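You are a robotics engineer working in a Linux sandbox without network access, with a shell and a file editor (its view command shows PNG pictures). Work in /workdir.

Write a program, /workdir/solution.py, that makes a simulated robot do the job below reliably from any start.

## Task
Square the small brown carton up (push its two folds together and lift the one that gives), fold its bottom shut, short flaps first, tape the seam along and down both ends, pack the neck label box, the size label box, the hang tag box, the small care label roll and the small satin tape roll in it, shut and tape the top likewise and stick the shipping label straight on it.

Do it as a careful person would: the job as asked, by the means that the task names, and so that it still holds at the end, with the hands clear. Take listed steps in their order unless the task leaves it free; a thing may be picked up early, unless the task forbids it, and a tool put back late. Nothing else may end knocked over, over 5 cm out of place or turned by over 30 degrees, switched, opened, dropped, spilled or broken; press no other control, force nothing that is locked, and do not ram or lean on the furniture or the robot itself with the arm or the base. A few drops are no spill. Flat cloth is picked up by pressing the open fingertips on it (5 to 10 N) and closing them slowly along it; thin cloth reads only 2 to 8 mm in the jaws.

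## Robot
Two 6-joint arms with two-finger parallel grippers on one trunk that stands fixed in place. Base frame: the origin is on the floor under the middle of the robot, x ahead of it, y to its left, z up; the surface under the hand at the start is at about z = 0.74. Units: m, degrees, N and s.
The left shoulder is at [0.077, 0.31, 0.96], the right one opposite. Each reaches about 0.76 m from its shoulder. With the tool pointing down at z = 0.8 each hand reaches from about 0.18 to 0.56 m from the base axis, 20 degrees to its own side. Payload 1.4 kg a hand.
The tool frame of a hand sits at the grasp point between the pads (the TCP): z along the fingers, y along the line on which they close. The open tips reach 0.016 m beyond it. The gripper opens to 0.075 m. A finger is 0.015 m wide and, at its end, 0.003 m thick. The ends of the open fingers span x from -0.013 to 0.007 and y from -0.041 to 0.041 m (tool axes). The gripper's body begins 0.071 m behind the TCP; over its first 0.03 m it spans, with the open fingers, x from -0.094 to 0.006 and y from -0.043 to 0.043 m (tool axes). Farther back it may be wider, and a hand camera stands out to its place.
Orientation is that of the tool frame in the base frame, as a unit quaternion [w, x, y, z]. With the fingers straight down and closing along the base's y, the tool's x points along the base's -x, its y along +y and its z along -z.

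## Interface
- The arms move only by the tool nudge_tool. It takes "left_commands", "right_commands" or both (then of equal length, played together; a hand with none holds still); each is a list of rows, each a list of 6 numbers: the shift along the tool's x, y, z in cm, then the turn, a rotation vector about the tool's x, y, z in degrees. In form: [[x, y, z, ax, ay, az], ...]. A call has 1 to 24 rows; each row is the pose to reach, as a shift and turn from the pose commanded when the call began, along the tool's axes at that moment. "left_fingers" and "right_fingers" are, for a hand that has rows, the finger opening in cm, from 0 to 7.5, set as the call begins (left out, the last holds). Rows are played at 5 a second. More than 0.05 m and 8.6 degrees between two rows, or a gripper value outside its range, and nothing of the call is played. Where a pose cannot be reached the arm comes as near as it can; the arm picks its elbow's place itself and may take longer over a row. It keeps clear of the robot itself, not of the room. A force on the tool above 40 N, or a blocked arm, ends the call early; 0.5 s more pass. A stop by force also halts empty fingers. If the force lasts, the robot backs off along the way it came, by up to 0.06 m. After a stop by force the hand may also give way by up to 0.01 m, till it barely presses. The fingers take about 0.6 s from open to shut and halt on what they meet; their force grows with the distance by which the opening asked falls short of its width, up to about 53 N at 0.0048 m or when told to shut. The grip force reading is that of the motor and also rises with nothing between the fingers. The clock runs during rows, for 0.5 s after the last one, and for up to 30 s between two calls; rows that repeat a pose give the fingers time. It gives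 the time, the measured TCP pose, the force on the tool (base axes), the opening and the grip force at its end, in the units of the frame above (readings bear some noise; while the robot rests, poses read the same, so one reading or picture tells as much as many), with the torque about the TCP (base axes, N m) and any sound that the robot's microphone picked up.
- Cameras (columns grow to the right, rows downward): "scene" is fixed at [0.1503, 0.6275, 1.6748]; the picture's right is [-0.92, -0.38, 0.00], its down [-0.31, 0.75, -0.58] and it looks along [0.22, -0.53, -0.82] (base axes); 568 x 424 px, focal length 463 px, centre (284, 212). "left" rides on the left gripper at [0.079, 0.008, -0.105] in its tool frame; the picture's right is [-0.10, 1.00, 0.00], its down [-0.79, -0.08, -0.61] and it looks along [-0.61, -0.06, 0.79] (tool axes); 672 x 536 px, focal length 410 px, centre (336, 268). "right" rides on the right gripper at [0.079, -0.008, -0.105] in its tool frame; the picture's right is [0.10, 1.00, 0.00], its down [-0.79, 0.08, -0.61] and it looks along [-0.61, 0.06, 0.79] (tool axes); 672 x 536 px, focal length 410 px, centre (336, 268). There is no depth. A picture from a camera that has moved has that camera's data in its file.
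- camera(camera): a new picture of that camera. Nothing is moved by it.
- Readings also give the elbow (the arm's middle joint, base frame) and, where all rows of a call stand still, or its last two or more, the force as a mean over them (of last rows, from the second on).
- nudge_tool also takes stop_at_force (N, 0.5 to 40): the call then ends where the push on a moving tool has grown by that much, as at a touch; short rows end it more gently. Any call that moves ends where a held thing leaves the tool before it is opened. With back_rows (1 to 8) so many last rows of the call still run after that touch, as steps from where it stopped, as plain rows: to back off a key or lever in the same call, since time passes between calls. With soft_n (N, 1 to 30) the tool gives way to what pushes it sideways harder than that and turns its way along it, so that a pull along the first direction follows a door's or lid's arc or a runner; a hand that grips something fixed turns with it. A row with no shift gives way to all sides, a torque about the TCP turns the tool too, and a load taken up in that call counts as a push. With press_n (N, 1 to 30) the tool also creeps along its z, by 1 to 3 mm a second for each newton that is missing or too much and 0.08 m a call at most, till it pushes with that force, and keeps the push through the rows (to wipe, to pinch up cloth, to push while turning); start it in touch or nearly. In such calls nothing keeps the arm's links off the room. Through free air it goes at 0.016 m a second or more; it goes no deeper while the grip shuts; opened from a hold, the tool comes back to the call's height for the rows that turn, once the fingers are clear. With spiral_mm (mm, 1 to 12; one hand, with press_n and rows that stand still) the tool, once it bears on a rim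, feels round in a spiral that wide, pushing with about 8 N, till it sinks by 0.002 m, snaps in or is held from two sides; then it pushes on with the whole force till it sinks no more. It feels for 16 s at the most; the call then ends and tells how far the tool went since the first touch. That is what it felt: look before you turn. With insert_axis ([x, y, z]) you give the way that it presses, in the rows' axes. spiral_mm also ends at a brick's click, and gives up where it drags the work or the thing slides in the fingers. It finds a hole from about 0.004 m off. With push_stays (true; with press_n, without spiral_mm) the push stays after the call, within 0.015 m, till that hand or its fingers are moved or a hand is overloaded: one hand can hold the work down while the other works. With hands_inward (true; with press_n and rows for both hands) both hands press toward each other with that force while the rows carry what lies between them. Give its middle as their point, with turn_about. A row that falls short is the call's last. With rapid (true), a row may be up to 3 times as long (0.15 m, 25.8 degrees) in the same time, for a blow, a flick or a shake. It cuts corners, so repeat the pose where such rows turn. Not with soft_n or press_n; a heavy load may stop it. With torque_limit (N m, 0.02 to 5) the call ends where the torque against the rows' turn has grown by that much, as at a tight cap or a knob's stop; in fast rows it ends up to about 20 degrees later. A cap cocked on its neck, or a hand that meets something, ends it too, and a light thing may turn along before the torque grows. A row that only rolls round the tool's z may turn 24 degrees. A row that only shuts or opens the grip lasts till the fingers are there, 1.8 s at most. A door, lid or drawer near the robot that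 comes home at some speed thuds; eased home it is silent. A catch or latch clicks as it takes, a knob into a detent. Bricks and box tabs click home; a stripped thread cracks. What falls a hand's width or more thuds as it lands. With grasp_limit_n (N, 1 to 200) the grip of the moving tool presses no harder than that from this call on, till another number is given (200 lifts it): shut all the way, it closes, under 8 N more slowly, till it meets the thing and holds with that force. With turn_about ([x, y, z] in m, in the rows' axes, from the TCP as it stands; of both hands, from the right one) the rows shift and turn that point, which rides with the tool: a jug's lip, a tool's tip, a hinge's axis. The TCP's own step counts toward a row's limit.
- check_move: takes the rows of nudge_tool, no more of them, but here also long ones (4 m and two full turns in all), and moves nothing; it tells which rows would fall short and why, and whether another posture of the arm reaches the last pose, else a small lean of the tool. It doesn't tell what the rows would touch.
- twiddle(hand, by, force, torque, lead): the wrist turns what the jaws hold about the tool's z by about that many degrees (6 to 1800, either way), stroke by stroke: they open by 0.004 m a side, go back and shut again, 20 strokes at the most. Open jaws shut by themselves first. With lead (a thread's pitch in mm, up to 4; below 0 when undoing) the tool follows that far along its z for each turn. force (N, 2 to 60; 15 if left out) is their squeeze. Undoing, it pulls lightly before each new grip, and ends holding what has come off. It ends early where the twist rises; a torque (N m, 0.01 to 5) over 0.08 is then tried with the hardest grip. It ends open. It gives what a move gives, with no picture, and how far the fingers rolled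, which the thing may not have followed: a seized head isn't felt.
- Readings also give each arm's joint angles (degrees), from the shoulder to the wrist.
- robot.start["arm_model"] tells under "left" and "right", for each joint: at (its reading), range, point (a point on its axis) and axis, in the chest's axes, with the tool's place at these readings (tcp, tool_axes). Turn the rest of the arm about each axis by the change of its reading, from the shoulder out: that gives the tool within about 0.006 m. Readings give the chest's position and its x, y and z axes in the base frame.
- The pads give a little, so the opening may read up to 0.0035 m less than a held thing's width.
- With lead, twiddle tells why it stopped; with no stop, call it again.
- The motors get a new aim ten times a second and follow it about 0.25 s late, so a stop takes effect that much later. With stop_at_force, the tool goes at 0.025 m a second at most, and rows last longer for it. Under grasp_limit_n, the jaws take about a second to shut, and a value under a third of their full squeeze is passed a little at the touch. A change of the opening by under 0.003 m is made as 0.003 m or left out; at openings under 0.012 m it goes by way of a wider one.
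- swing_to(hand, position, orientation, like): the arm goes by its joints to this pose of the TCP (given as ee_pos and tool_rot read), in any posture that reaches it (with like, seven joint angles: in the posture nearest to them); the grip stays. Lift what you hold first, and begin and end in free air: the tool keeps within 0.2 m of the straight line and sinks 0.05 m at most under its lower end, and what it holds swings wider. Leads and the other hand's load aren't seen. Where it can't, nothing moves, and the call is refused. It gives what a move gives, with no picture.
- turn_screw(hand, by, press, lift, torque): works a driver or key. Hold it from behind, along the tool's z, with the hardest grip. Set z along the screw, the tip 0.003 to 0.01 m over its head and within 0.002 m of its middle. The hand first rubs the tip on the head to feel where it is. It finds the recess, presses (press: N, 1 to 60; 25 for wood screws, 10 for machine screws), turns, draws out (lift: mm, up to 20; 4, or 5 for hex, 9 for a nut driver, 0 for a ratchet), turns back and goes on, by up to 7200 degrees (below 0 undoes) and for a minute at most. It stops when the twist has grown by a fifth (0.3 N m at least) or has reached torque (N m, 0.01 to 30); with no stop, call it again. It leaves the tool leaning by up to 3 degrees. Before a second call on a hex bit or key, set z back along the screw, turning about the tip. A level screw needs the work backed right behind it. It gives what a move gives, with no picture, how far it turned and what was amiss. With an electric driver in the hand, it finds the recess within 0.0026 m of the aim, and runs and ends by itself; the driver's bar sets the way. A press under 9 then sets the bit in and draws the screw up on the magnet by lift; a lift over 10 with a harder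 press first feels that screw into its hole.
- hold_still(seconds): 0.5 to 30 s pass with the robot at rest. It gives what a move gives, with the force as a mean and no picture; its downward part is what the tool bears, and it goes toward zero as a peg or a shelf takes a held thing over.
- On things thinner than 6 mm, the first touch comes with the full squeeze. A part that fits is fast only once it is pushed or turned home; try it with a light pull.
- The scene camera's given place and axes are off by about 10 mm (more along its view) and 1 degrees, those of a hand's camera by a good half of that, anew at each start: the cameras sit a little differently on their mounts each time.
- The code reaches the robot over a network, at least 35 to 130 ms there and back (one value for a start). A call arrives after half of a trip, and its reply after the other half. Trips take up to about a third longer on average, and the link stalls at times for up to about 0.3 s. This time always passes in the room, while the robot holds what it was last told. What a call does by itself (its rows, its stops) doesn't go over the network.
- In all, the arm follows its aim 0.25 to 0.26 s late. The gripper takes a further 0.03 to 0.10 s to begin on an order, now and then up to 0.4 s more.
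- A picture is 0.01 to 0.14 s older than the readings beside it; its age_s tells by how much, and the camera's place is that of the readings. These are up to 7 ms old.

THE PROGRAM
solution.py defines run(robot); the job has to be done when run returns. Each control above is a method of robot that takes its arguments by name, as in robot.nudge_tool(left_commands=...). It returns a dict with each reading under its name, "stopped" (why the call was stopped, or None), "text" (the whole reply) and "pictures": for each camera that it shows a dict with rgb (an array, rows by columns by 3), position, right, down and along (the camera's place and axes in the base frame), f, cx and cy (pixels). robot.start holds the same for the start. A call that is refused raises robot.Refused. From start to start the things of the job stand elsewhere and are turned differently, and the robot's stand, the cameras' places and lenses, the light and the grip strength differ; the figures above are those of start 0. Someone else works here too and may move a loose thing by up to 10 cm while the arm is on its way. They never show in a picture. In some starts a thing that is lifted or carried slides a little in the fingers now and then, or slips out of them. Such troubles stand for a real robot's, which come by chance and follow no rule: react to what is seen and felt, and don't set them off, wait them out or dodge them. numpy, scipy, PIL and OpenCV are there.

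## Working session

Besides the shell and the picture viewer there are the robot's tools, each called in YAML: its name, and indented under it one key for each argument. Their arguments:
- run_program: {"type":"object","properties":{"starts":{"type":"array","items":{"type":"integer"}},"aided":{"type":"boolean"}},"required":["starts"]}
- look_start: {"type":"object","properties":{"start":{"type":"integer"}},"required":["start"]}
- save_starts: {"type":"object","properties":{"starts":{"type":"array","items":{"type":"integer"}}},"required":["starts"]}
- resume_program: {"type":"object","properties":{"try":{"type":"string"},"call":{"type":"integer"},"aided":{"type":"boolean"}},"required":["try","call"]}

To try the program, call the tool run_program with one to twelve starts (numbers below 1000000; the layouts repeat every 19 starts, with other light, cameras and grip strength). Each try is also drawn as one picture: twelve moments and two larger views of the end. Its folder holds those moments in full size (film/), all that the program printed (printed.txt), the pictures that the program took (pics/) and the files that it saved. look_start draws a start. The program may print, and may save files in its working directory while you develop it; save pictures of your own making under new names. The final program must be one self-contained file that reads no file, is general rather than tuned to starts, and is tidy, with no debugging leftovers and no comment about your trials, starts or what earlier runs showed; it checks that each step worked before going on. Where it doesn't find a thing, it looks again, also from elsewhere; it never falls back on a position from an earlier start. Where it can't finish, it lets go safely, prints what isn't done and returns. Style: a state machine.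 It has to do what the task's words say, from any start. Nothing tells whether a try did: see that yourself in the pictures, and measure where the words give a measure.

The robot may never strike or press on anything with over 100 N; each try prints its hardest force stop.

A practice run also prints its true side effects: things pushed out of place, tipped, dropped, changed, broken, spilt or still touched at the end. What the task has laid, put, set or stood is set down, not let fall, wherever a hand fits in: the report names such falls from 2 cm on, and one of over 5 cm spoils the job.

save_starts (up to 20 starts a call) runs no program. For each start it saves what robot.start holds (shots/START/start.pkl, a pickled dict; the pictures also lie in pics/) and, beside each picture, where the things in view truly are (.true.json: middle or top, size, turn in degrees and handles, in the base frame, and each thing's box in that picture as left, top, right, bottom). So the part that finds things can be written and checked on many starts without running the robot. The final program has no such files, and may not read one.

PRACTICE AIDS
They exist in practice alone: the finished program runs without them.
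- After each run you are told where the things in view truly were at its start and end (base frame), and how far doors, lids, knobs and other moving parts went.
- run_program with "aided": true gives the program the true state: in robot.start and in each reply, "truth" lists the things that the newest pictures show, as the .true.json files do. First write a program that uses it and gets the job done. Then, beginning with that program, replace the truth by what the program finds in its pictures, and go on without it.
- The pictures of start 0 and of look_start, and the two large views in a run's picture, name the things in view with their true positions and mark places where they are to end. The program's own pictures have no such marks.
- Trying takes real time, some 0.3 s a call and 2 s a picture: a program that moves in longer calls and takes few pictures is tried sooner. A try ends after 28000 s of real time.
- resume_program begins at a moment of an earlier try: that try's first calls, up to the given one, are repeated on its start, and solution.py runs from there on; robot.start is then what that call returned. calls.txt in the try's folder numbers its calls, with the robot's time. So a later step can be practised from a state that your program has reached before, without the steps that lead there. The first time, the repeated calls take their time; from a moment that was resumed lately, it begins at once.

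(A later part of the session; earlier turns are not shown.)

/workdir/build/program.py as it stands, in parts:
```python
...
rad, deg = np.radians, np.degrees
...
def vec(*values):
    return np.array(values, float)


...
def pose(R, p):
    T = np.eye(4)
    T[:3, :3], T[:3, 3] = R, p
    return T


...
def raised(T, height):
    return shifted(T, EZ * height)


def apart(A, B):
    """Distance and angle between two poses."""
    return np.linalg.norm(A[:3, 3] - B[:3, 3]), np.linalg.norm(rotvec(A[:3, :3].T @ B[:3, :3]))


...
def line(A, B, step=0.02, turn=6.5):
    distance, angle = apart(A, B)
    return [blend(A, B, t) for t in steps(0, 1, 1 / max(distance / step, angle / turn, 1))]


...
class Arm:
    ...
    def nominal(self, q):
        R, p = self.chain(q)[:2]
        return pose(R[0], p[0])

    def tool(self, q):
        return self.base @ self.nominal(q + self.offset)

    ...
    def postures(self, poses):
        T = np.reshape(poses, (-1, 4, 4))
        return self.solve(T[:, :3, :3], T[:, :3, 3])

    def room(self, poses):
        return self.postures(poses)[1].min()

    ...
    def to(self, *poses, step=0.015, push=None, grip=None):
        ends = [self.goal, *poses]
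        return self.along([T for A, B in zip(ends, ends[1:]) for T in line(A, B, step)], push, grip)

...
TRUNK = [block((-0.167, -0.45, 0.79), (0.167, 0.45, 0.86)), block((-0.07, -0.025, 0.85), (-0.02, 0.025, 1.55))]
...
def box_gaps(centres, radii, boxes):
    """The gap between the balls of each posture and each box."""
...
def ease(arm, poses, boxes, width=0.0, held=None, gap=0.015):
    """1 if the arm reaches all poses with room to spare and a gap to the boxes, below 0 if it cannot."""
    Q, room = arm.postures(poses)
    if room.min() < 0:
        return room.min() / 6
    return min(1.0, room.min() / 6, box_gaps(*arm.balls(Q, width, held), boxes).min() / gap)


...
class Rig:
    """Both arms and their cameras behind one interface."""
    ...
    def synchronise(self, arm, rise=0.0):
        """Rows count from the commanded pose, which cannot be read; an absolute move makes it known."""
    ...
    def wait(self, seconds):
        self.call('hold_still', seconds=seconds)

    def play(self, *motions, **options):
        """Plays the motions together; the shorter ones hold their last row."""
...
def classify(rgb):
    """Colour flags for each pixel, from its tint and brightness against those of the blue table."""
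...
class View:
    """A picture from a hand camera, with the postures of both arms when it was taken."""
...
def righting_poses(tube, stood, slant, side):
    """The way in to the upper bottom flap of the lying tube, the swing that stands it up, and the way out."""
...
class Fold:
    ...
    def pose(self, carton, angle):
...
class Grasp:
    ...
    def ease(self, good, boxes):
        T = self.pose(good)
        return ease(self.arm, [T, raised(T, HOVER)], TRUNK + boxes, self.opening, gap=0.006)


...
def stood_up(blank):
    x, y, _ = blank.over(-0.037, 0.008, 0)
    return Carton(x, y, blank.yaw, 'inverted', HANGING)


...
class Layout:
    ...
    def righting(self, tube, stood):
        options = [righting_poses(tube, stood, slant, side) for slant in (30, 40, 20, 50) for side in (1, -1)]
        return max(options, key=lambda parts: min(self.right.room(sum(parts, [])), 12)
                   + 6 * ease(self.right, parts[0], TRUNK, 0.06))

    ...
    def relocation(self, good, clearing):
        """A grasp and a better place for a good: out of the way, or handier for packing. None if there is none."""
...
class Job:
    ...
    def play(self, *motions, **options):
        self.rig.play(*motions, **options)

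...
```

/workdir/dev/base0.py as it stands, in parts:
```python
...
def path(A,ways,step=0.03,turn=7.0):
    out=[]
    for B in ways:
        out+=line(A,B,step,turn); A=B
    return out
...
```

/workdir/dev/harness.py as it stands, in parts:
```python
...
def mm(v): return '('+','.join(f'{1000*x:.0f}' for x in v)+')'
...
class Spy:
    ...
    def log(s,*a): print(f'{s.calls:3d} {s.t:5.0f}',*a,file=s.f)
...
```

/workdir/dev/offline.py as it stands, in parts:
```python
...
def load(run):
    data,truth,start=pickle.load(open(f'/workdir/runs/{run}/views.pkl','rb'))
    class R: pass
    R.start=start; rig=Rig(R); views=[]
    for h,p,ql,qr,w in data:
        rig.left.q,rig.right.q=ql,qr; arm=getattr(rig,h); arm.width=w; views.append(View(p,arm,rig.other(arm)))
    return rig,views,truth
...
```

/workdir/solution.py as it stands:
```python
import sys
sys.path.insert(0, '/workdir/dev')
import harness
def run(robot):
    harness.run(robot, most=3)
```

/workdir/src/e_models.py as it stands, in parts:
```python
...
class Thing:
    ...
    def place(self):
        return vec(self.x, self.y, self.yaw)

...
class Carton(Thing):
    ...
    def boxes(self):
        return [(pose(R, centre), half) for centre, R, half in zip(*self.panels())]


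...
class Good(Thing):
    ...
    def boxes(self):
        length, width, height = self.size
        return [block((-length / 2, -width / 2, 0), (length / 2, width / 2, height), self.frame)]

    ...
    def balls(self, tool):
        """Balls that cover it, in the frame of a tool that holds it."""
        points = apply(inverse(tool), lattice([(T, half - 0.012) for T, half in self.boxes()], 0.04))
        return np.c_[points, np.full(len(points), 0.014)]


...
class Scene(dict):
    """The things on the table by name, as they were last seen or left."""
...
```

```bash
cd /workdir; sed -n '/calibrated/,$p' runs/061_start7/log.txt | cut -c1-210; echo; sed -n '/calibrated/,$p' runs/061_start11/log.txt | grep -v travel | cut -c1-210
```

```text
 45    73 calibrated carton (326,0) 3.6 lying w2 n0 f0 r0 l0 ([0.335, -0.004, 0.742], -87.0) [-0.3  1.  -0.2  4.6  1.3 -3. ] [ 0.6 -0.2 -0.6 -0.   0.3  0. ]
 45    73     find q0.68 board (687,30) -8.7 |  [ov0]
 45    73     find q0.80 tape gun (429,-447) 9.9 |  [ov1]
 45    73     find q0.64 shipping label (663,-310) 2.7 | err (-2,0) z815 -0 tilt 0 [ov2]
 46    82   survey/survey/seek/inspect/shoot/travel:[2046] R lag(-0,-3,1) | err (0,-0,0) 0 tilt 0 b0
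 47    82     find q0.59 shipping label (664,-309) 2.6 | err (-2,-1) z815 0 tilt 0 [ov3]
 47    82     find q0.87 neck label box (313,185) -18.8 | err (-2,-0) z757 0 tilt 0 [ov4]
 47    82     find q0.85 size label box (354,440) 13.8 | err (-2,-5) z755 -0 tilt 0 [ov5]
 47    82     find q0.93 hang tag box (576,7) -90.1 | err (-1,2) z758 1 tilt 0 [ov6]
 47    82     find q0.91 satin tape roll (645,311) 0.0 | err (-4,-0) z756 -12 tilt 0 [ov7]
 47    82     find q0.89 care label roll (406,272) 0.0 | err (-2,-1) z756 87 tilt 0 [ov8]
 47    82 LAYOUT (430,0) 8.0 lying (410,-20) 35.0 in (390,10) 0.0 inve (430,-20) 43.0 up tape gun (425,-475) 50.4
 47    82 STATE 1 clear_space
 48    88   clear_space/relocate/pick/travel:[2058] L lag(-1,2,-2) R lag(2,1,-2) | err (0,-0,0) 0 tilt 0 W2 l0 f0 b0
 49    88     fit q0.87 neck label box (313,185) -18.5 | err (-2,0) z757 0 tilt 0 [ov9]
 50    89   clear_space/relocate/pick/take:[2058] L lag(-5,3,-2) F[2, 1, 3] w72.0 | err (0,-0,0) 0 tilt 0 W2 l0 f0 b0
 51    92   clear_space/relocate/pick/take:[2058] L lag(-2,2,-2) F[0, 2, 5] w49.2 | err (0,-0,0) 0 tilt 0 W2 l0 f0 b0
 52    94   clear_space/relocate/pick/take:[2058] L lag(2,1,-3) F[0, 0, -4] w49.2 | err (0,-0,0) 0 tilt 0 W2 l0 f0 b0
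 53    97   clear_space/relocate/put/travel:[2058] L lag(1,1,-0) | err (0,-0,0) 0 tilt 0 W2 l0 b0
 54    98   clear_space/relocate/put:[2058] L lag(-16,2,-4) F[9, -2, 7] w49.2 | err (0,-0,0) 0 tilt 0 W2 l0 b0
 55    99   clear_space/relocate/put/release:[2058] L lag(-16,3,-4) F[4, -1, 6] w49.2 | err (0,-0,0) 0 tilt 0 W2 l0 b0
 56   100   clear_space/relocate/put/release:[2058] L lag(-4,0,-9) F[4, 0, 3] w73.2 | err (0,-0,0) 0 tilt 0 W2 b0 l0
 57   102   clear_space/relocate/put/lift:[2058] L lag(7,-0,-1) F[-12, 3, 0] w73.2 | err (0,-0,0) 0 tilt 0 W2 l0 b0
 58   102     fit q0.48 neck label box (594,200) -10.5 | err (-41,2) z757 -1 tilt 0 [ov10]
 58   102     find q0.48 neck label box (594,200) -10.5 | err (-41,2) z757 -1 tilt 0 [ov11]
 59   104   clear_space/relocate/glance/look/inspect/shoot/travel:[2058] L lag(-7,1,-2) | err (0,-0,0) 0 tilt 0 W2 l0 b0
 60   104     fit q0.90 neck label box (559,205) -10.6 | err (-6,-3) z757 -1 tilt 0 [ov12]
 60   104 PRINT clear_space: the neck label box is not where it was
 61   105   let_go:[] L lag(-9,2,-6) F[13, -3, -1] w73.2 R lag(0,1,-3) F[0, -1, -1] w75.0 | err (0,-0,0) 0 tilt 0 W2 l0 b0
 62   106   let_go/lift:[] L lag(31,-6,-4) F[-15, 1, -4] w73.2 | err (0,-0,0) 0 tilt 0 W2 b0 l0
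 63   108   TEXT stopped in row 3 (left hand): the force on the tool passed its limit at 40 N (the readings are from after the stop); the commanded pose is now the measured one
 64   109   let_go/lift:[] R lag(0,0,0) F[-1, 1, -1] w75.0 | err (0,-0,0) 0 tilt 0 W2 l0 b0
 64   109 STATE 2 clear_space
 65   110   clear_space/relocate/pick/travel:[2058] L lag(22,-4,-20) R lag(-2,0,-2) | err (0,-0,0) 0 tilt 0 W2 b0
 66   110     fit q0.57 neck label box (520,214) -10.2 | err (33,-12) z757 -1 tilt 0 [ov13]
 66   110 PRINT clear_space: the neck label box is not where it was
 67   112   let_go:[] L lag(33,-6,-9) F[12, -2, -1] w73.2 R lag(-1,0,-2) F[1, 0, 0] w75.0 | err (0,-0,0) 0 tilt 0 W2 b0
 68   113   let_go/lift:[] L lag(33,-6,-5) F[-16, 2, -2] w73.2 | err (0,-0,0) 0 tilt 0 W2 b0
 69   114   let_go/lift:[] R lag(3,-3,1) F[-4, 4, -5] w75.0 | err (0,-0,0) 0 tilt 0 W2 l0 b0
 69   114 STATE 3 clear_space
 70   116   clear_space/relocate/pick/travel:[2058] L lag(30,-4,-18) R lag(-2,-0,-2) | err (0,-0,0) 0 tilt 0 W2 l0 b0
 71   116     fit q0.91 neck label box (553,206) -10.9 | err (-0,-4) z757 -0 tilt 0 [ov14]
 71   116 PRINT clear_space: the neck label box is not where it was
 72   118   let_go:[] L lag(33,-4,-18) F[9, -2, -2] w73.2 R lag(-2,0,-3) F[0, 0, 1] w75.0 | err (0,-0,0) 0 tilt 0 W2 l0 b0
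 73   119   let_go/lift:[] L lag(31,-5,-14) F[-1, 0, -4] w73.2 | err (0,-0,0) 0 tilt 0 W2 l0 b0
 74   121   let_go/lift:[] R lag(3,-3,0) F[-3, 3, -4] w75.0 | err (0,-0,0) 0 tilt 0 W2 l0 f0
 74   121 STATE 4 clear_space

 47    75 calibrated carton (415,-84) 3.4 lying w2 n0 f0 r0 l0 None [ 0.3  0.8  0.  -1.4 -0.1 -1.7] [ 0.1  0.1  0.6 -0.2  1.1  2.8]
 47    75     find q0.88 board (645,-107) 1.2 |  [ov0]
 47    75     find q0.81 tape gun (378,-491) -11.2 |  [ov1]
 47    75     find q0.71 shipping label (595,-410) -12.9 | err (4,3) z815 -0 tilt 0 [ov2]
 49    82     find q0.50 shipping label (597,-411) -12.9 | err (2,4) z815 -0 tilt 0 [ov3]
 51    85     find q0.58 shipping label (596,-411) -13.4 | err (3,4) z815 0 tilt 0 [ov4]
 53    88     find q0.78 shipping label (599,-412) -12.9 | err (-0,5) z815 -0 tilt 0 [ov5]
 53    88     find q0.89 neck label box (563,243) 60.8 | err (-4,0) z757 0 tilt 0 [ov6]
 53    88     find q0.84 size label box (268,255) 67.6 | err (-2,-1) z755 0 tilt 0 [ov7]
 53    88     find q0.89 hang tag box (353,115) -81.8 | err (-0,0) z758 -0 tilt 0 [ov8]
 53    88     find q0.93 satin tape roll (516,111) 0.0 | err (1,1) z756 46 tilt 0 [ov9]
 53    88     find q0.89 care label roll (388,277) 0.0 | err (-3,-0) z756 -2 tilt 0 [ov10]
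 53    88 LAYOUT (430,0) 8.0 lying (410,0) 35.0 inve (390,10) 0.0 inve (430,-20) 43.0 up tape gun (350,-500) 41.4
 53    88 STATE 1 clear_space
 55    93     fit q0.92 hang tag box (353,113) -82.2 | err (-0,2) z758 0 tilt 0 [ov11]
 56    95   clear_space/relocate/pick/take:[2058] L lag(-7,3,-3) F[1, -1, 2] w75.0 | err (2,2,0) 1 tilt 0 l0 W2 f0 r-0 b0
 57    98   clear_space/relocate/pick/take:[2058] L lag(-3,1,-3) F[-2, 1, 4] w51.5 | err (2,2,0) 1 tilt 0 l0 W2 f0 r-0 b0
 58    99   clear_space/relocate/pick/take:[2058] L lag(1,0,-3) F[-1, 0, -5] w51.5 | err (2,2,0) 1 tilt 0 l0 W2 f0 r-0 b0
 60   103   clear_space/relocate/put:[2058] L lag(-7,1,-1) F[0, 1, 5] w51.5 | err (2,2,0) 1 tilt 0 r-0 b0
 61   104   clear_space/relocate/put/release:[2058] L lag(-7,1,-1) F[1, 1, 5] w51.5 | err (2,2,0) 1 tilt 0 r-0 b0
 62   106   clear_space/relocate/put/release:[2058] L lag(-3,1,-2) F[-1, 0, 3] w75.0 | err (2,2,0) 1 tilt 0 r-0 b0
 63   107   clear_space/relocate/put/lift:[2058] L lag(1,2,-1) F[0, 0, -4] w75.0 | err (2,2,0) 1 tilt 0 r-0 b0
 64   107     fit q0.93 hang tag box (467,352) -21.9 | err (-1,-1) z758 -0 tilt 0 [ov12]
 64   107 STATE 2 clear_space
 66   108     fit q0.32 care label roll (388,277) -4.0 | err (-3,0) z756 2 tilt 0 [ov13]
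 66   108     find q0.32 care label roll (388,277) -4.0 | err (-3,0) z756 2 tilt 0 [ov14]
 68   112     fit q0.32 care label roll (384,278) -4.0 | err (1,-1) z756 2 tilt 0 [ov15]
 68   112     find q0.34 care label roll (384,278) -4.0 | err (1,-1) z756 2 tilt 0 [ov16]
 70   115     fit q0.50 care label roll (387,280) -4.0 | err (-2,-3) z756 2 tilt 0 [ov17]
 70   115     find q0.54 care label roll (387,280) -4.0 | err (-2,-3) z756 2 tilt 0 [ov18]
 70   115     find q0.54 care label roll (387,280) -4.0 | err (-2,-3) z756 2 tilt 0 [ov19]
 72   117     find q0.61 care label roll (388,280) -4.0 | err (-3,-3) z756 2 tilt 0 [ov20]
 72   117 PRINT clear_space: the care label roll is not where it was
 73   118   let_go:[] L lag(1,-0,-1) F[-3, 5, 3] w75.0 R lag(-1,1,-2) F[3, -1, 3] w75.0 | 
 74   120   let_go/lift:[] L lag(3,-1,-2) F[-1, -1, -4] w75.0 | 
 75   121   let_go/lift:[] R lag(3,-1,-0) F[-4, 3, -5] w75.0 | 
 75   121 STATE 3 clear_space
 77   126     fit q0.32 care label roll (387,278) -3.5 | err (-2,-1) z756 1 tilt 0 [ov21]
 77   126     find q0.34 care label roll (387,278) -3.5 | err (-2,-1) z756 1 tilt 0 [ov22]
 79   130     fit q0.34 care label roll (385,280) -3.5 | err (0,-3) z756 1 tilt 0 [ov23]
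 79   130     find q0.34 care label roll (386,277) -3.5 | err (-1,0) z756 1 tilt 0 [ov24]
 81   132     fit q0.55 care label roll (387,279) -3.5 | err (-2,-2) z756 1 tilt 0 [ov25]
 81   132     find q0.54 care label roll (387,280) -3.5 | err (-2,-3) z756 1 tilt 0 [ov26]
 81   132     find q0.54 care label roll (387,280) -3.5 | err (-2,-3) z756 1 tilt 0 [ov27]
 83   135     find q0.41 care label roll (385,280) -3.5 | err (-0,-3) z756 1 tilt 0 [ov28]
 85   137     find q0.65 care label roll (388,277) -3.5 | err (-3,0) z756 1 tilt 0 [ov29]
 87   140     find q0.52 care label roll (389,277) -3.5 | err (-4,-0) z756 1 tilt 0 [ov30]
 89   142     find q0.75 care label roll (387,277) -3.5 | err (-2,0) z756 1 tilt 0 [ov31]
 89   142 PRINT clear_space: the care label roll is not where it was
 90   143   let_go:[] L lag(0,0,-2) F[-1, 6, -5] w75.0 R lag(-1,1,-2) F[4, -1, 3] w75.0 | err (2,2,0) 1 tilt 0 r-0 b0 l0
 91   144   let_go/lift:[] L lag(4,-11,1) F[1, 6, -5] w75.0 | err (2,2,0) 1 tilt 0 r-0 b0
 92   146   let_go/lift:[] R lag(3,-1,-1) F[-5, 2, -5] w75.0 | err (2,2,0) 1 tilt 0 r-0 b0 l0
 92   146 STATE 4 clear_space
 94   150     fit q0.36 care label roll (387,278) -4.1 | err (-2,-1) z756 2 tilt 0 [ov32]
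 94   150     find q0.36 care label roll (387,278) -4.1 | err (-2,-1) z756 2 tilt 0 [ov33]
 96   154     fit q0.34 care label roll (384,278) -4.1 | err (1,-1) z756 2 tilt 0 [ov34]
 96   154     find q0.34 care label roll (384,278) -4.1 | err (1,-1) z756 2 tilt 0 [ov35]
 98   157     fit q0.50 care label roll (387,280) -4.1 | err (-2,-3) z756 2 tilt 0 [ov36]
 98   157     find q0.50 care label roll (388,280) -4.1 | err (-3,-3) z756 2 tilt 0 [ov37]
 98   157     find q0.50 care label roll (388,280) -4.1 | err (-3,-3) z756 2 tilt 0 [ov38]
100   159     find q0.63 care label roll (388,280) -4.1 | err (-3,-3) z756 2 tilt 0 [ov39]
100   159 PRINT clear_space: the care label roll is not where it was
101   160   let_go:[] L lag(1,0,-2) F[-4, 4, 2] w75.0 R lag(-2,1,-2) F[4, -2, 3] w75.0 | 
102   162   let_go/lift:[] L lag(1,1,-1) F[-2, -1, -4] w75.0 | 
103   163   let_go/lift:[] R lag(2,-0,-1) F[-5, 2, -5] w75.0 | 
103   163 STATE 5 clear_space
```

```bash
cd /workdir && sed -n '/calibrated/,$p' runs/061_start3/log.txt | grep -v travel | cut -c1-230 | head -75
```

```text
 46    74 calibrated carton (413,-14) 0.2 lying w2 n0 f0 r0 l0 ([0.42, -0.015, 0.742], -90.0) [-0.7  0.2  0.3  3.8 -1.3 -0.5] [ 0.2 -0.   1.1 -2.2 -0.6  1.5]
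 46    74     find q0.78 board (690,16) 0.7 |  [ov0]
 46    74     find q0.69 tape gun (433,-481) 0.3 | err (0,1) z769 2 tilt 0 [ov1]
 48    81     find q0.61 tape gun (254,-525) 182.6 | err (180,45) z769 180 tilt 0 [ov2]
 48    81     find q0.76 shipping label (574,-345) -0.1 | err (4,2) z815 0 tilt 0 [ov3]
 48    81     find q0.73 neck label box (292,379) 46.9 | err (0,-2) z757 0 tilt 0 [ov4]
 50    84     find q0.89 neck label box (289,380) 47.1 | err (4,-3) z757 0 tilt 0 [ov5]
 50    84     find q0.85 size label box (306,218) 57.7 | err (2,-2) z755 -1 tilt 0 [ov6]
 50    84     find q0.77 hang tag box (484,147) -0.5 | err (0,-0) z758 -0 tilt 0 [ov7]
 50    84     find q0.89 satin tape roll (605,-17) 0.0 | err (-0,-0) z756 -65 tilt 0 [ov8]
 50    84     find q0.89 care label roll (588,230) 0.0 | err (-0,-1) z756 -56 tilt 0 [ov9]
 50    84 LAYOUT (410,0) 8.0 lying (410,-20) 35.0 in (390,10) 0.0 inve (430,-20) 43.0 up tape gun (325,-525) 243.7
 50    84 STATE 1 clear_space
 52    91     fit q0.89 size label box (307,218) 57.0 | err (1,-3) z755 0 tilt 0 [ov10]
 53    93   clear_space/relocate/pick/take:[2058] L lag(-7,3,-1) F[1, 1, 3] w67.0 | 
 54    96   clear_space/relocate/pick/take:[2058] L lag(-4,2,-2) F[-1, 1, 3] w44.1 | 
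 55    97   clear_space/relocate/pick/take:[2058] L lag(2,2,-1) F[-1, -1, -5] w44.1 | 
 57   101   clear_space/relocate/put:[2058] L lag(-5,1,0) F[2, 1, 5] w44.1 | 
 58   102   clear_space/relocate/put/release:[2058] L lag(-5,1,0) F[1, 1, 6] w44.1 | 
 59   103   clear_space/relocate/put/release:[2058] L lag(-4,1,-4) F[-3, 0, 3] w68.3 | 
 60   105   clear_space/relocate/put/lift:[2058] L lag(2,2,-2) F[0, 0, -4] w68.3 | 
 61   105     fit q0.90 size label box (519,302) 29.7 | err (1,-4) z755 0 tilt 0 [ov11]
 61   105 STATE 2 clear_space
 63   107     fit q0.94 hang tag box (486,147) -0.9 | err (-1,-1) z758 0 tilt 0 [ov12]
 64   108   clear_space/relocate/pick/take:[2058] L lag(-6,-3,-3) F[0, -1, 3] w74.1 | err (0,0,0) 0 tilt 0 W2 l0 f0
 65   111   clear_space/relocate/pick/take:[2058] L lag(-5,-3,-6) F[-1, 0, 4] w51.2 | err (0,0,0) 0 tilt 0 W2 l0 f0
 66   113   clear_space/relocate/pick/take:[2058] L lag(-2,-2,-6) F[0, 0, -5] w51.2 | err (0,0,0) 0 tilt 0 W2 l0 f0
 68   116   clear_space/relocate/put:[2058] L lag(-6,1,-3) F[0, 0, 3] w51.2 | err (0,0,0) 0 tilt 0 W2 l0 r-0 f0
 69   117   clear_space/relocate/put/release:[2058] L lag(-3,1,-3) F[1, 0, 2] w51.2 | err (0,0,0) 0 tilt 0 W2 l0 r-0 f0
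 70   118   clear_space/relocate/put/release:[2058] L lag(-3,1,-3) F[-1, 1, 2] w75.0 | err (0,0,0) 0 tilt 0 W2 l0 r-0 f0
 71   120   clear_space/relocate/put/lift:[2058] L lag(1,2,-2) F[0, 0, -4] w75.0 | err (0,0,0) 0 tilt 0 W2 l0 r-0 b0 f0
 72   120     fit q0.93 hang tag box (399,328) 34.5 | err (2,-3) z758 -0 tilt 0 [ov13]
 72   120 STATE 3 clear_space
 72   120 STATE 4 drag_blank
 76   126     fit q0.96 carton (414,-15) 0.2 lying w2 n0 f0 r0 l0 | err (-0,1,0) 0 tilt 0 b0 f0 r-0 l0 W2 [ov14]
 79   136   drag_blank:[2071] L lag(-6,6,1) F[0, 2, 5] w0.0 R lag(-10,-1,1) F[0, -1, 8] w0.0 | err (-0,1,1) 0 tilt 1 W2 l0 r0 f0 b0
 80   136   drag_blank:[2072] L lag(-7,6,-0) F[-1, 0, 9] w0.0 R lag(-9,-2,1) F[-1, 1, 12] w0.0 | err (-0,1,1) 0 tilt 1 W2 l0 r0 f0 b0
 81   138   drag_blank:[2075] L lag(-7,10,-1) F[4, -5, 3] w0.0 R lag(-3,4,3) F[-5, -4, 9] w0.0 | err (0,3,0) 1 tilt 0 W2 l0 r0 f0 b0
 82   139   drag_blank/lift:[2077] L lag(5,1,-0) F[0, 0, -4] w0.0 R lag(5,4,-0) F[-1, 0, -4] w0.0 | err (0,5,0) 1 tilt 0 W2 l0 r0 f0 b0
 82   139 STATE 5 drag_blank
 85   145     fit q0.93 carton (409,6) 8.6 lying w2 n0 f0 r0 l0 | err (1,-1,0) 1 tilt 0 l0 W2 r0 b0 f0 [ov15]
 85   145 STATE 6 square_up
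 87   152   square_up:[2087] L lag(-6,2,-2) F[0, 2, 6] w0.0 R lag(-4,0,-1) F[1, 0, 5] w0.0 | err (1,-1,0) 1 tilt 0 W2 r0 l0 b0
 88   153   square_up:[2088] L lag(-6,3,-2) F[0, 2, 8] w0.0 R lag(-4,1,-1) F[1, -1, 8] w0.0 | err (1,-1,0) 1 tilt 0 W2 r0 l0 b0
 89   154   square_up:[2097] L lag(3,-4,1) F[-8, 4, 2] w0.0 R lag(-4,-0,-1) F[-9, -3, 4] w0.0 | err (1,-1,0) 1 tilt 0 W2 r0 l0 b0
 90   156   square_up:[2098] L lag(6,-10,2) F[-6, 23, 3] w0.0 R lag(-5,8,-1) F[-3, -25, 3] w0.0 | err (1,-1,0) 1 tilt 0 W2 r0 l0 b0
 91   157   square_up:[2102] L lag(6,-10,2) F[-6, 23, 3] w0.0 R lag(-2,8,1) F[3, -22, -2] w0.0 | err (2,-1,0) 1 tilt 0 W9 r0 l0 b0
 92   159   square_up:[2102] L lag(5,-9,2) F[-7, 20, 4] w0.0 R lag(-2,7,5) F[2, -16, -1] w0.0 | err (2,-1,0) 1 tilt 0 W16 r0 l0 b0
 93   160   square_up:[2102] L lag(5,-5,3) F[6, 3, -1] w0.0 R lag(0,3,1) F[5, -5, -3] w0.0 | err (3,-1,0) 1 tilt 0 W25 r0 l0 b0
 94   162   square_up:[2102] L lag(3,-4,1) F[6, -1, -1] w0.0 R lag(1,-4,-1) F[2, -5, -3] w0.0 | err (3,-1,0) 1 tilt 0 W47 l0 r0 b0
 95   167   square_up:[2102] L lag(2,-1,1) F[0, 1, 4] w0.0 R lag(-4,3,1) F[0, -2, 3] w0.0 | err (2,2,1) 1 tilt 1 W113 r0 l0
 97   173   square_up:[2107] R lag(-4,-2,-3) F[0, 1, 2] w0.0 | err (2,2,0) 1 tilt 0 W55 r0 l0
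 98   175   square_up:[2108] L lag(4,1,-1) F[-1, -1, -4] w0.0 R lag(1,-4,-3) F[0, 0, -3] w0.0 | err (2,2,0) 1 tilt 0 W55 l0 r0
 98   175 STATE 7 review_tube
101   179     fit q0.94 carton (411,7) 9.1 lying w55 n0 f0 r0 l0 | err (1,1,0) 0 tilt 0 b0 r0 l0 f0 W55 [ov16]
101   179 STATE 8 stand_up
104   189   stand_up:[2130] R lag(-1,0,-2) F[-3, -2, 4] w60.1 | err (14,15,0) 3 tilt 0 b1 r0 f0 l0 W56
105   191   stand_up:[2131] R lag(4,1,5) F[-2, 1, -5] w3.6 | err (-7,23,27) 5 tilt 13 b-1 r3 f0 l0 W53
106   194   stand_up:[2134] R lag(14,1,13) F[-7, -1, 1] w2.5 | err (54,49,9) 1 tilt 78 b-2 r3 f0 l0
107   195   stand_up:[2135] R lag(9,-2,35) F[3, -4, 16] w2.7 | err (52,47,10) 0 tilt 77 b-2 r3 f0 l0
108   197   stand_up:[2136] R lag(0,-1,-1) F[3, -2, 3] w39.9 | err (44,61,18) 1 tilt 68 b-1 r0 f0 l0
109   198   stand_up:[2137] R lag(3,1,-3) F[-7, 1, -2] w39.7 | err (-47,6,-60) 33 tilt 25 b-1 r0 f0 l0
109   198 STATE 9 review_tube
112   204     fit q0.07 carton (370,-3) 10.5 inverted w50 n0 f0 r0 l0 | err (-17,17,-51) 18 tilt 42 W45 l0 f1 b-1 [ov17]
112   204     fit q0.07 carton (370,-3) 10.5 inverted w50 n0 f0 r0 l0 | err (-17,17,-51) 18 tilt 42 W45 l0 f1 b-1 [ov18]
112   204     fit q0.05 carton (379,24) -2.9 lying w-4 n0 f0 r0 l0 | err (-93,27,74) 31 tilt 42 W45 l0 f1 b-1 [ov19]
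112   204     fit q0.08 carton (359,26) 2.8 lying w87 n0 f0 r0 l0 | err (-73,25,74) 25 tilt 42 W45 l0 f1 b-1 [ov20]
112   204     find q0.17 carton (281,51) 64.4 inverted w54 n0 f0 r0 l0 | err (-62,-38,-51) -36 tilt 42 W45 l0 f1 b-1 [ov21]
112   204     find q0.17 carton (281,51) 64.4 inverted w54 n0 f0 r0 l0 | err (-62,-38,-51) -36 tilt 42 W45 l0 f1 b-1 [ov22]
112   204     find q0.36 carton (274,70) 28.2 lying w0 n0 f0 r0 l0 | err (12,-19,74) -0 tilt 42 W45 l0 f1 b-1 [ov23]
112   204     find q0.28 carton (268,57) 36.1 lying w55 n0 f0 r0 l0 | err (18,-6,74) -8 tilt 42 W45 l0 f1 b-1 [ov24]
115   208     fit q0.05 carton (340,6) 11.2 inverted w53 n0 f0 r0 l0 | err (15,12,-51) 17 tilt 42 W45 b-1 l0 f1 r1 [ov25]
115   208     fit q0.05 carton (340,6) 11.2 inverted w53 n0 f0 r0 l0 | err (15,12,-51) 17 tilt 42 W45 b-1 l0 f1 r1 [ov26]
115   208     fit q0.03 carton (378,29) -0.9 lying w-3 n0 f0 r0 l0 | err (-92,22,74) 29 tilt 42 W45 b-1 l0 f1 r1 [ov27]
115   208     fit q0.05 carton (340,12) 6.8 lying w90 n0 f0 r0 l0 | err (-54,39,74) 21 tilt 42 W45 b-1 l0 f1 r1 [ov28]
```

```bash
cd /workdir && python dev/mont.py tmp/m.png 2 0.9 runs/061_start7/ov/10.jpg runs/061_start7/ov/13.jpg runs/061_start11/ov/13.jpg runs/061_start11/ov/15.jpg runs/061_start3/ov/2.jpg runs/061_start3/ov/16.jpg 2>&1 | tail -3; cat dev/mont.py; sed -n '/^def stand/,/^def /p' dev/steps.py; cat runs/019_start7/solution.py | head -40
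```

```text
import sys,glob
from PIL import Image, ImageDraw
# usage: mont.py out cols scale files...
out,cols,sc=sys.argv[1],int(sys.argv[2]),float(sys.argv[3]); fs=sys.argv[4:]
ims=[Image.open(f).convert('RGB') for f in fs]
W=int(max(i.width for i in ims)*sc); H=int(max(i.height for i in ims)*sc)
rows=(len(ims)+cols-1)//cols
M=Image.new('RGB',(W*cols,H*rows))
for k,(f,i) in enumerate(zip(fs,ims)):
    s=min(W/i.width,H/i.height); i=i.resize((int(i.width*s),int(i.height*s)),Image.LANCZOS)
    ImageDraw.Draw(i).text((3,2),f.split('/')[-1][:-4],fill=(255,255,0))
    M.paste(i,((k%cols)*W,(k//cols)*H))
M.save(out)
def stand_path(b,h,C,th,x1,y1,g,sp,t0=35):
    P=at(C); yaw=deg(math.atan2(C[1,0],C[0,0]))+90
    c,s=math.cos(rad(th)),math.sin(rad(th)); a=.15*c; hz=.0053+.15*s; DEEP=.03
    p0=P(a,-.127+DEEP,hz)
    R=lambda t,y=yaw:rot(EZ,y)@rot(EY,t)@rot(EZ,g)@frame(EX,EY*sp)
    Ts=[tip(R(t0),p0+V(-.06,0,.04)),tip(R(t0),p0+V(-.035,-.01,0)),tip(R(t0),p0),tip(R(t0),p0+V(0,0,.045))]
    for t,z in ((42,.24),(60,.275),(80,.265),(93,.245),(93,.222)):
        u=np.interp(t,[35,80],[0,1]); Ts.append(tip(R(t,yaw*(1-u)),V(p0[0]+(x1-p0[0])*u,p0[1]+(y1-p0[1])*u,TZ+z)))
    Ts.append(shift(Ts[-1],-Ts[-1][:3,2]*.05+V(0,0,.005)))
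    return Ts
def stand(b,h='right',x1=.425,y1=-.05):
def standing(b):
    c=b.truth['c']; th=next(b.truth[k]['now'] for k in ('c left wall','c right wall') if k in b.seen); psi=c['yaw']+90
    p=V(*c['centre'])+rot(EZ,psi)@V(.00175+.075*math.sin(rad(th)),-.075*math.cos(rad(th)),0)
    return p[0],p[1],psi,th
def pinch_pose(h,x,y,psi,th,pitch,depth=.028,along=0.):
import sys; sys.path.insert(0,'/workdir/dev')
from steps import *
def run(robot):
    b=resume(robot,'014_start7',47)
    b.jgo(left=view(b,'left',V(.38,-.03,.86),V(.15,-.9,-.45),.45,v=200),right=tip(down(20,30),V(.36,-.25,.96)))
    stand(b)
```

View /workdir/tmp/m.png

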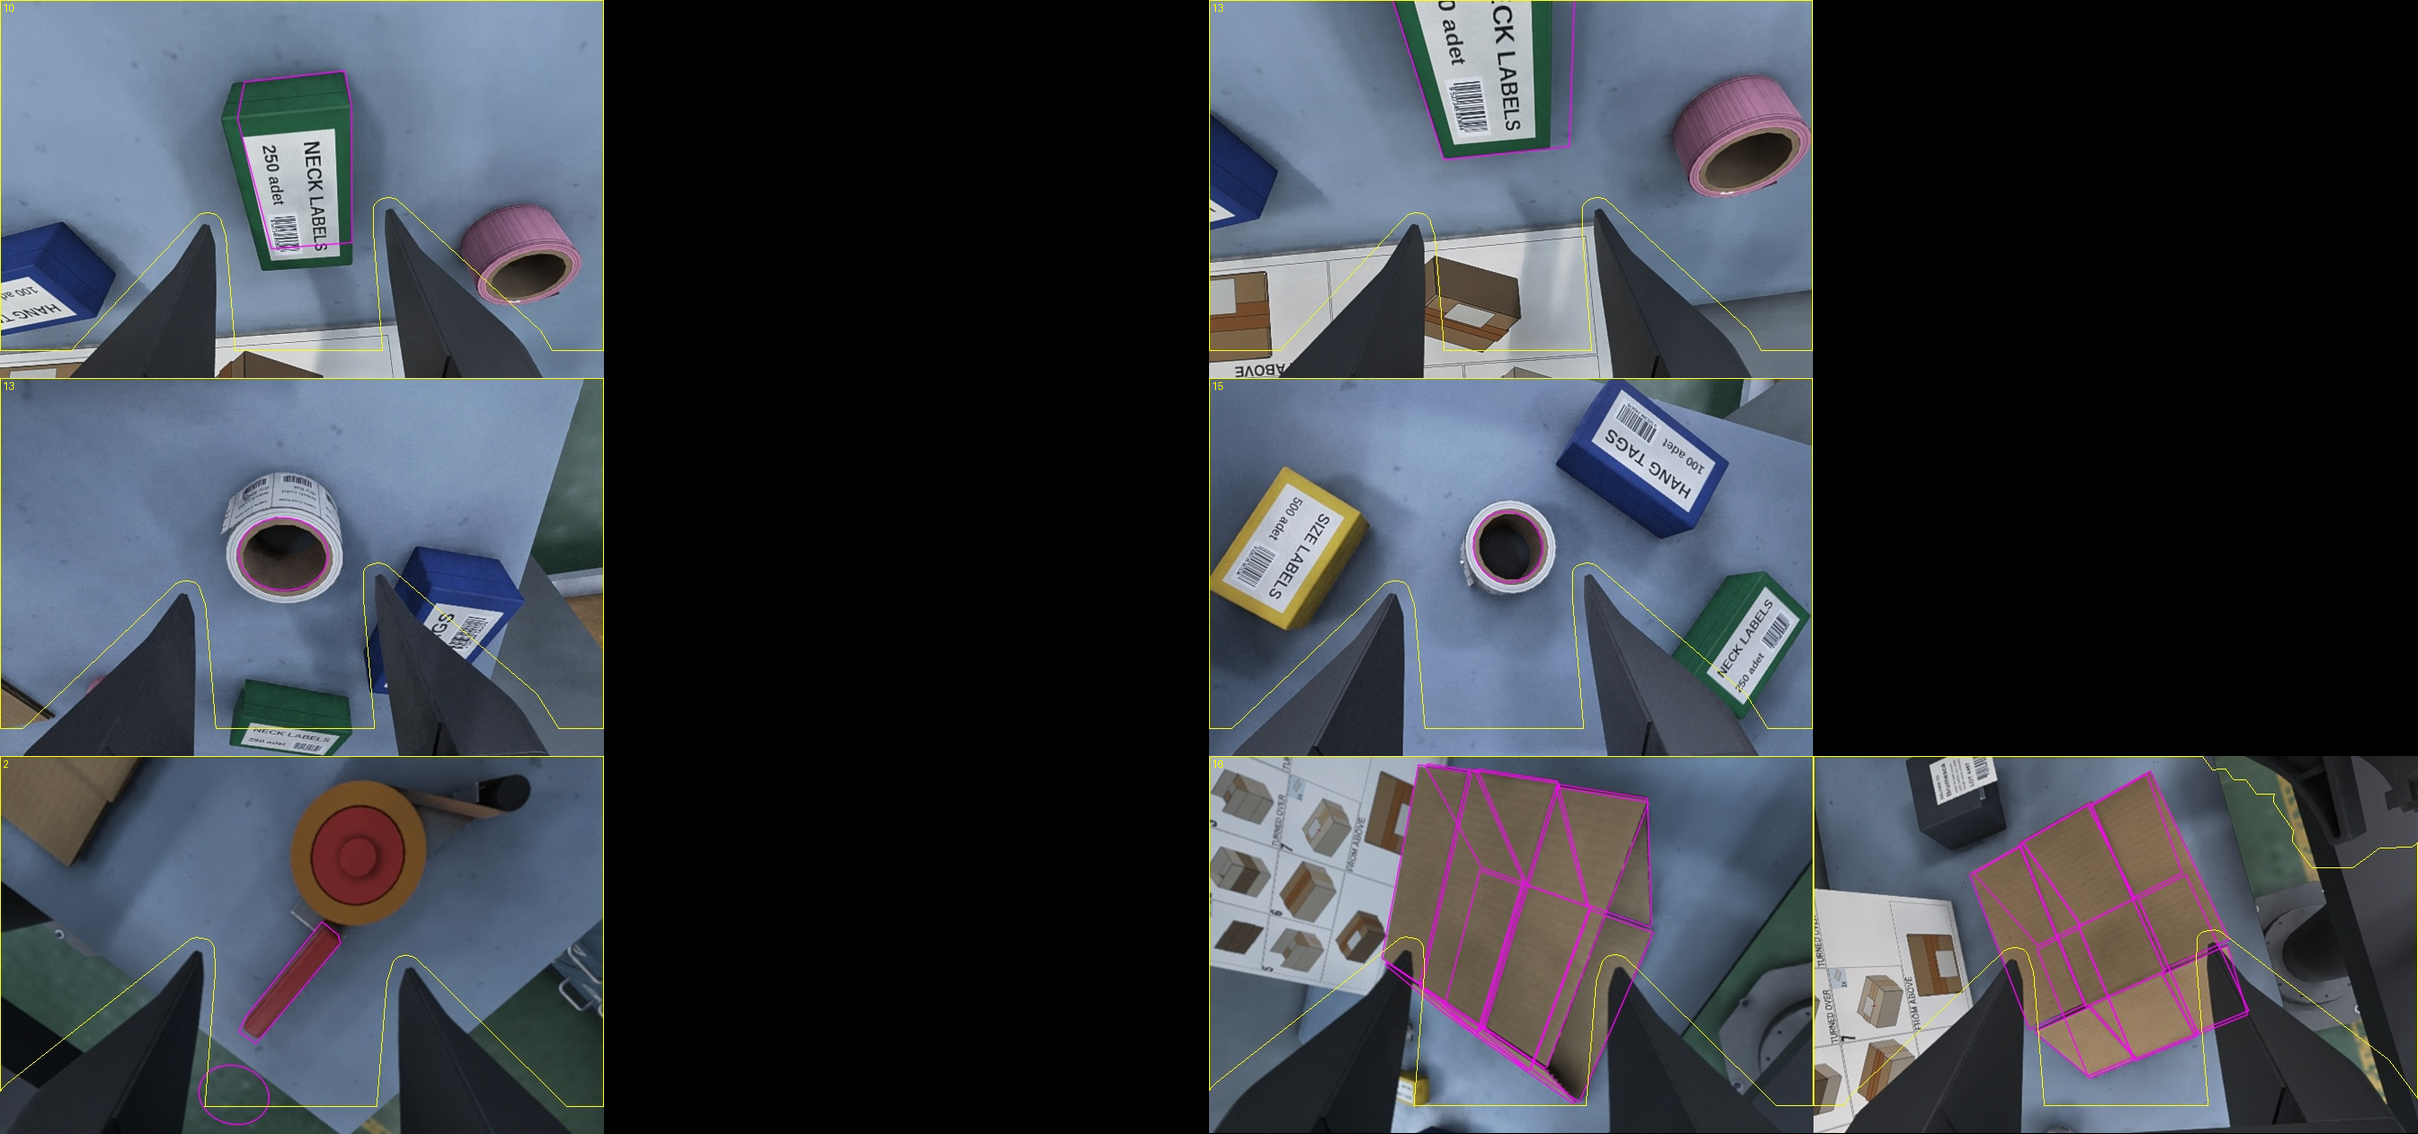

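```bash
cd /workdir && sed -n '/^def stand(/,/^def standing/p' dev/steps.py; cat runs/019_start7/printed.txt | cut -c1-260 | tail -22; ls runs/061_start3/film
```

```text
def stand(b,h='right',x1=.425,y1=-.05):
    Ts=best(b,h,[stand_path(b,h,flat(b),b.truth['c left wall']['now'],x1,y1,g,sp) for g in (20,30,40,50) for sp in (1,-1)])
    print([round(b.arm[h].margin(T)) for T in Ts],Ts[-1][:3,:3].round(2)); k=h[0]+'f'
    b.jgo(**{h:Ts[0],k:.06}); b.go(**{h:Ts[1:3]}); b.carton('before',())
    b.play(**{h:line(Ts[2],Ts[3],n=4)+[Ts[3]]*2,k:0.}); b.show('pinched',[h]); b.carton('pinched',())
    b.go(**{h:Ts[4:-2]},step=.02,turn=5); b.carton('up',('left',)); b.show('up',[h])
    b.go(**{h:Ts[-2]},step=.01); b.carton('down',()); b.show('down',[h])
    b.play(**{h:[Ts[-2]]*3,k:.04}); b.go(**{h:Ts[-1]}); b.carton('free',('left','scene'))
from geo import carton_boxes, clear, arms_gap, draw
def upK(x,y,psi): return pose(rot(EZ,psi)@np.column_stack([-EY,-EZ,EX]),V(x,y,TZ+.127))
def standing(b):
[13, 6, 10, 16, 35, 51, 25, 10, 16, 2] [[-0.03 -1.   -0.05]
 [-0.87  0.    0.5 ]
 [-0.5   0.05 -0.86]]
#50 before t=87.6 ([0.405, 0.006, 0.742], -93.0, 0) bb=0.0 bt=0.0 bw=127.0 fb=0.1 lb=0.0 lw=53.0 rb=0.1 rt=0.0 rw=53.0
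#51 pinched t=89.4 r p=[ 0.294 -0.082  0.924] err=[3.7 4.3 5.3] dq=[-0.3  0.5  0.5 -3.6 -0.2 -0.8] F=[-0.5  0.4 -5.3] M=[ 0.3  -0.31 -0.03] w=0.0027
#51 pinched t=89.4 ([0.377, 0.038, 0.781], -95.0, 20) bb=-13.4 bt=0.0 bw=143.5 fb=0.1 lb=0.0 rb=0.1 rt=1.3 rw=36.5
#53 up t=93.2 ([0.34, 0.063, 0.867], -91.0, 82) bb=-8.0 bt=0.0 bw=136.0 fb=0.1 lb=0.0 lw=44.0 rb=0.1 rw=44.0
#53 up t=93.2 r p=[ 0.441 -0.049  1.004] err=[15.6  8.2  3.7] dq=[-0.3 -0.1  0.2 -4.5 -0.8  0.4] F=[-8.7 -3.9 -4.8] M=[ 0.36 -0.1  -0.21] w=0.0027
#54 down t=94.5 ([0.321, 0.066, 0.867], -90.0, 90) bb=-2.3 bt=-0.0 bw=137.0 fb=0.1 lb=0.0 lw=43.0 rb=0.1 rw=43.0
#54 down t=94.5 r p=[ 0.429 -0.049  0.988] err=[ 3.1  8.2 10.8] dq=[-0.2 -1.1  0.2 -2.  -2.6  0.2] F=[10.   4.1  7.2] M=[-0.12  0.25 -0.03] w=0.0027
#58 free t=97.8 ([0.321, 0.065, 0.866], -90.0, 90) bb=-5.3 bt=0.0 bw=136.1 fb=0.1 lb=0.0 lw=43.9 rb=0.1 rt=1.3 rw=43.9
00_0s.png
01_18s.png
02_34s.png
03_54s.png
04_74s.png
05_97s.png
06_111s.png
07_132s.png
08_159s.png
09_189s.png
10_215s.png
11_243s.png
```

```bash
cd /workdir && cat > dev/st.py <<'E'
import sys; sys.path.insert(0,'/workdir/dev')
from offline import *
import glob
def state(run,n):
    d=pickle.load(open(glob.glob(f'/workdir/runs/{run}*/st/{n:03d}.pkl')[0],'rb')); return d['job']
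def views_of(job,keep):
    out=[]
    for name,q,w,other,lens,f,png in keep:
        v=View.__new__(View); v.arm=getattr(job,name); v.q,v.width,v.other,v.lens,v.focal=q,w,other,lens,f; v.rgb=cv2.imdecode(png,1); v.flags=classify(v.rgb); v.place(); out.append(v)
    return out
def look_of(run,k):
    thing,r,keep,sc,n=pickle.load(open(glob.glob(f'/workdir/runs/{run}*/ov/{k}.pkl')[0],'rb')); job=state(run,max(n,1))
    return thing,r,views_of(job,keep),Scene(sc),job
E
python - <<'E'
import sys; sys.path.insert(0,'/workdir/dev')
from st import *
j=state('061_start3',8); L=j.layout; tube=j.carton; stood=stood_up(L.blank); R=j.right
for slant in (20,30,40,50):
  for side in (1,-1):
    parts=righting_poses(tube,stood,slant,side); Ts=sum(parts,[]); Q,room=R.postures(Ts)
    ent=line(parts[0][1],parts[0][2],.01)
    g=box_gaps(*R.balls(R.postures(ent)[0],.06),tube.boxes())
    print(slant,side,room.round(),round(ease(R,parts[0],TRUNK,.06),2),(g.min(0)*1000).round())
print(L.righting(tube,stood)[1][-1])
j=state('061_start7',2); print(j.left.q,j.left.aim); j=state('061_start7',3); print(j.left.q,j.left.aim,j.left.postures(j.left.goal))
j=state('061_start7',1); g,pl=j.layout.relocation(j.scene['neck label box'],True); print(g.pitch,pl.place,j.left.postures([g.pose(pl),raised(g.pose(pl),.045),raised(g.pose(pl),.057)]))
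E
python dev/mont.py tmp/m.png 3 0.8 runs/061_start3/film/{09,10}*.png runs/061_start7/film/10*.png
```

```text
20 1 [ 3.  0.  8. 13. 18. 16. 15.  0.  6. -8.] 0.01 [118.  72.  37. 116.  97.  20.   8. 110. 192. 152. 131. 169.]
20 -1 [ 13.   8.  14.  20.  41.  42.   9. -18.  -6. -21.] 1.0 [117. 100.  36. 116.  97.  66.   8.  89. 192. 162. 130. 170.]
30 1 [ 2.  1.  9. 13. 22. 20. 18.  8. 13.  0.] 0.21 [117.  54.  36. 116.  97.   7.   4. 110. 192. 134. 131. 170.]
30 -1 [  7.   2.   9.  15.  36.  47.  17.  -3.   4. -14.] 0.41 [117.  99.  36. 117.  97.  50.   8. 104. 192. 161. 130. 170.]
40 1 [ 3.  5. 13. 16. 26. 23. 21. 14. 19.  7.] 0.47 [117.  35.  30. 117.  95.  -3.  -5. 111. 192. 115. 117. 170.]
40 -1 [ 3. -1.  7. 12. 33. 46. 24.  6. 12. -2.] -0.12 [116.  87.  35. 117.  96.  37.   8. 109. 191. 161. 130. 170.]
50 1 [ 7. 11. 19. 20. 29. 26. 23. 20. 23. 12.] 1.0 [114.  17.  13. 117.  92. -11. -12. 112. 186.  96.  98. 170.]
50 -1 [ 0. -1.  7. 11. 31. 43. 30. 14. 19.  5.] -0.2 [116.  67.  35. 117.  96.  31.   8. 112. 191. 152. 129. 170.]
[[-0.05  0.99 -0.14  0.43]
 [ 0.64  0.14  0.75 -0.06]
 [ 0.76 -0.05 -0.64  0.97]
 [ 0.    0.    0.    1.  ]]
[10.5 66.6 28.7 70.6 86.7  5.6] [10.48 67.55 19.19 82.74 86.92  5.47]
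[11.2 61.5 39.2 58.5 88.8  3.5] [10.9  60.81 38.69 65.95 87.76  3.27] (array([[10.9 , 60.81, 38.69, 65.95, 87.76,  3.27]]), array([16.73]))
10 [  0.57   0.2  -10.99] (array([[11.23, 69.74, 40.6 , 55.11, 87.74,  3.17],
       [11.15, 68.94, 31.95, 64.57, 87.72,  3.09],
       [11.13, 69.72, 27.67, 68.07, 87.72,  3.07]]), array([18.64,  9.99,  5.71]))
```

View /workdir/tmp/m.png

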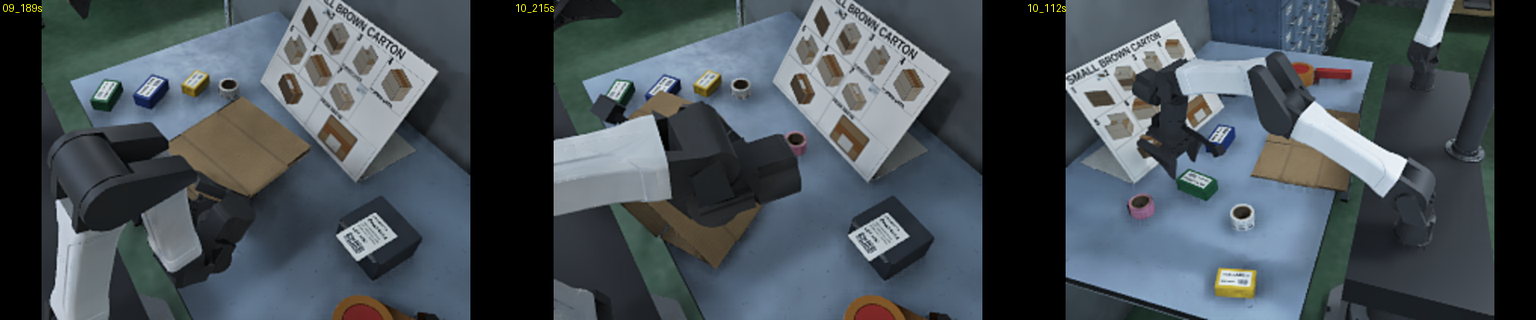

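```bash
cd /workdir && cat > solution.py <<'E'
import sys
sys.path.insert(0, '/workdir/dev')
from harness import *
def run(robot):
    spy=Spy(robot); rig=Rig(spy); a=rig.left; rig.synchronise(a,.005)
    def show(tag):
        T=a.nominal(a.q); spy.log(tag,'aim',a.aim,'q-aim',a.q-a.aim,'lag',mm(a.lag),'cmd-read',mm(a.command[:3,3]-T[:3,3]),round(apart(a.command,T)[1],1),np.round(spy.last['left_wrist_force']))
    for j2,pitch in ((62,170),(75,130)):
      for bend in (50,35,28,22,16,11):
        q=vec(0,j2-(bend-25)*.5,bend+13.77,0,90,0); q[3]=pitch-q[1]-q[2]; T=a.tool(q)
        if T[2,3]<.82: q[1]-=deg((.82-T[2,3])/.5); q[3]=pitch-q[1]-q[2]; T=a.tool(q)
        try:
            rig.play(a.to(T,step=.015)); show(f'bend {bend}')
            for k in range(2): rig.wait(.5); show('   wait')
        except Setback as e: spy.log(e)
E
cat runs/061_start7/pics/*058*.json 2>/dev/null | head -c 600; ls runs/061_start7/pics | tail -12
```

```text
059_right.json
059_right.png
062_left.json
062_left.png
073_left.json
073_left.png
075_left.json
075_left.png
082_left.json
082_left.png
088_left.json
088_left.png
```

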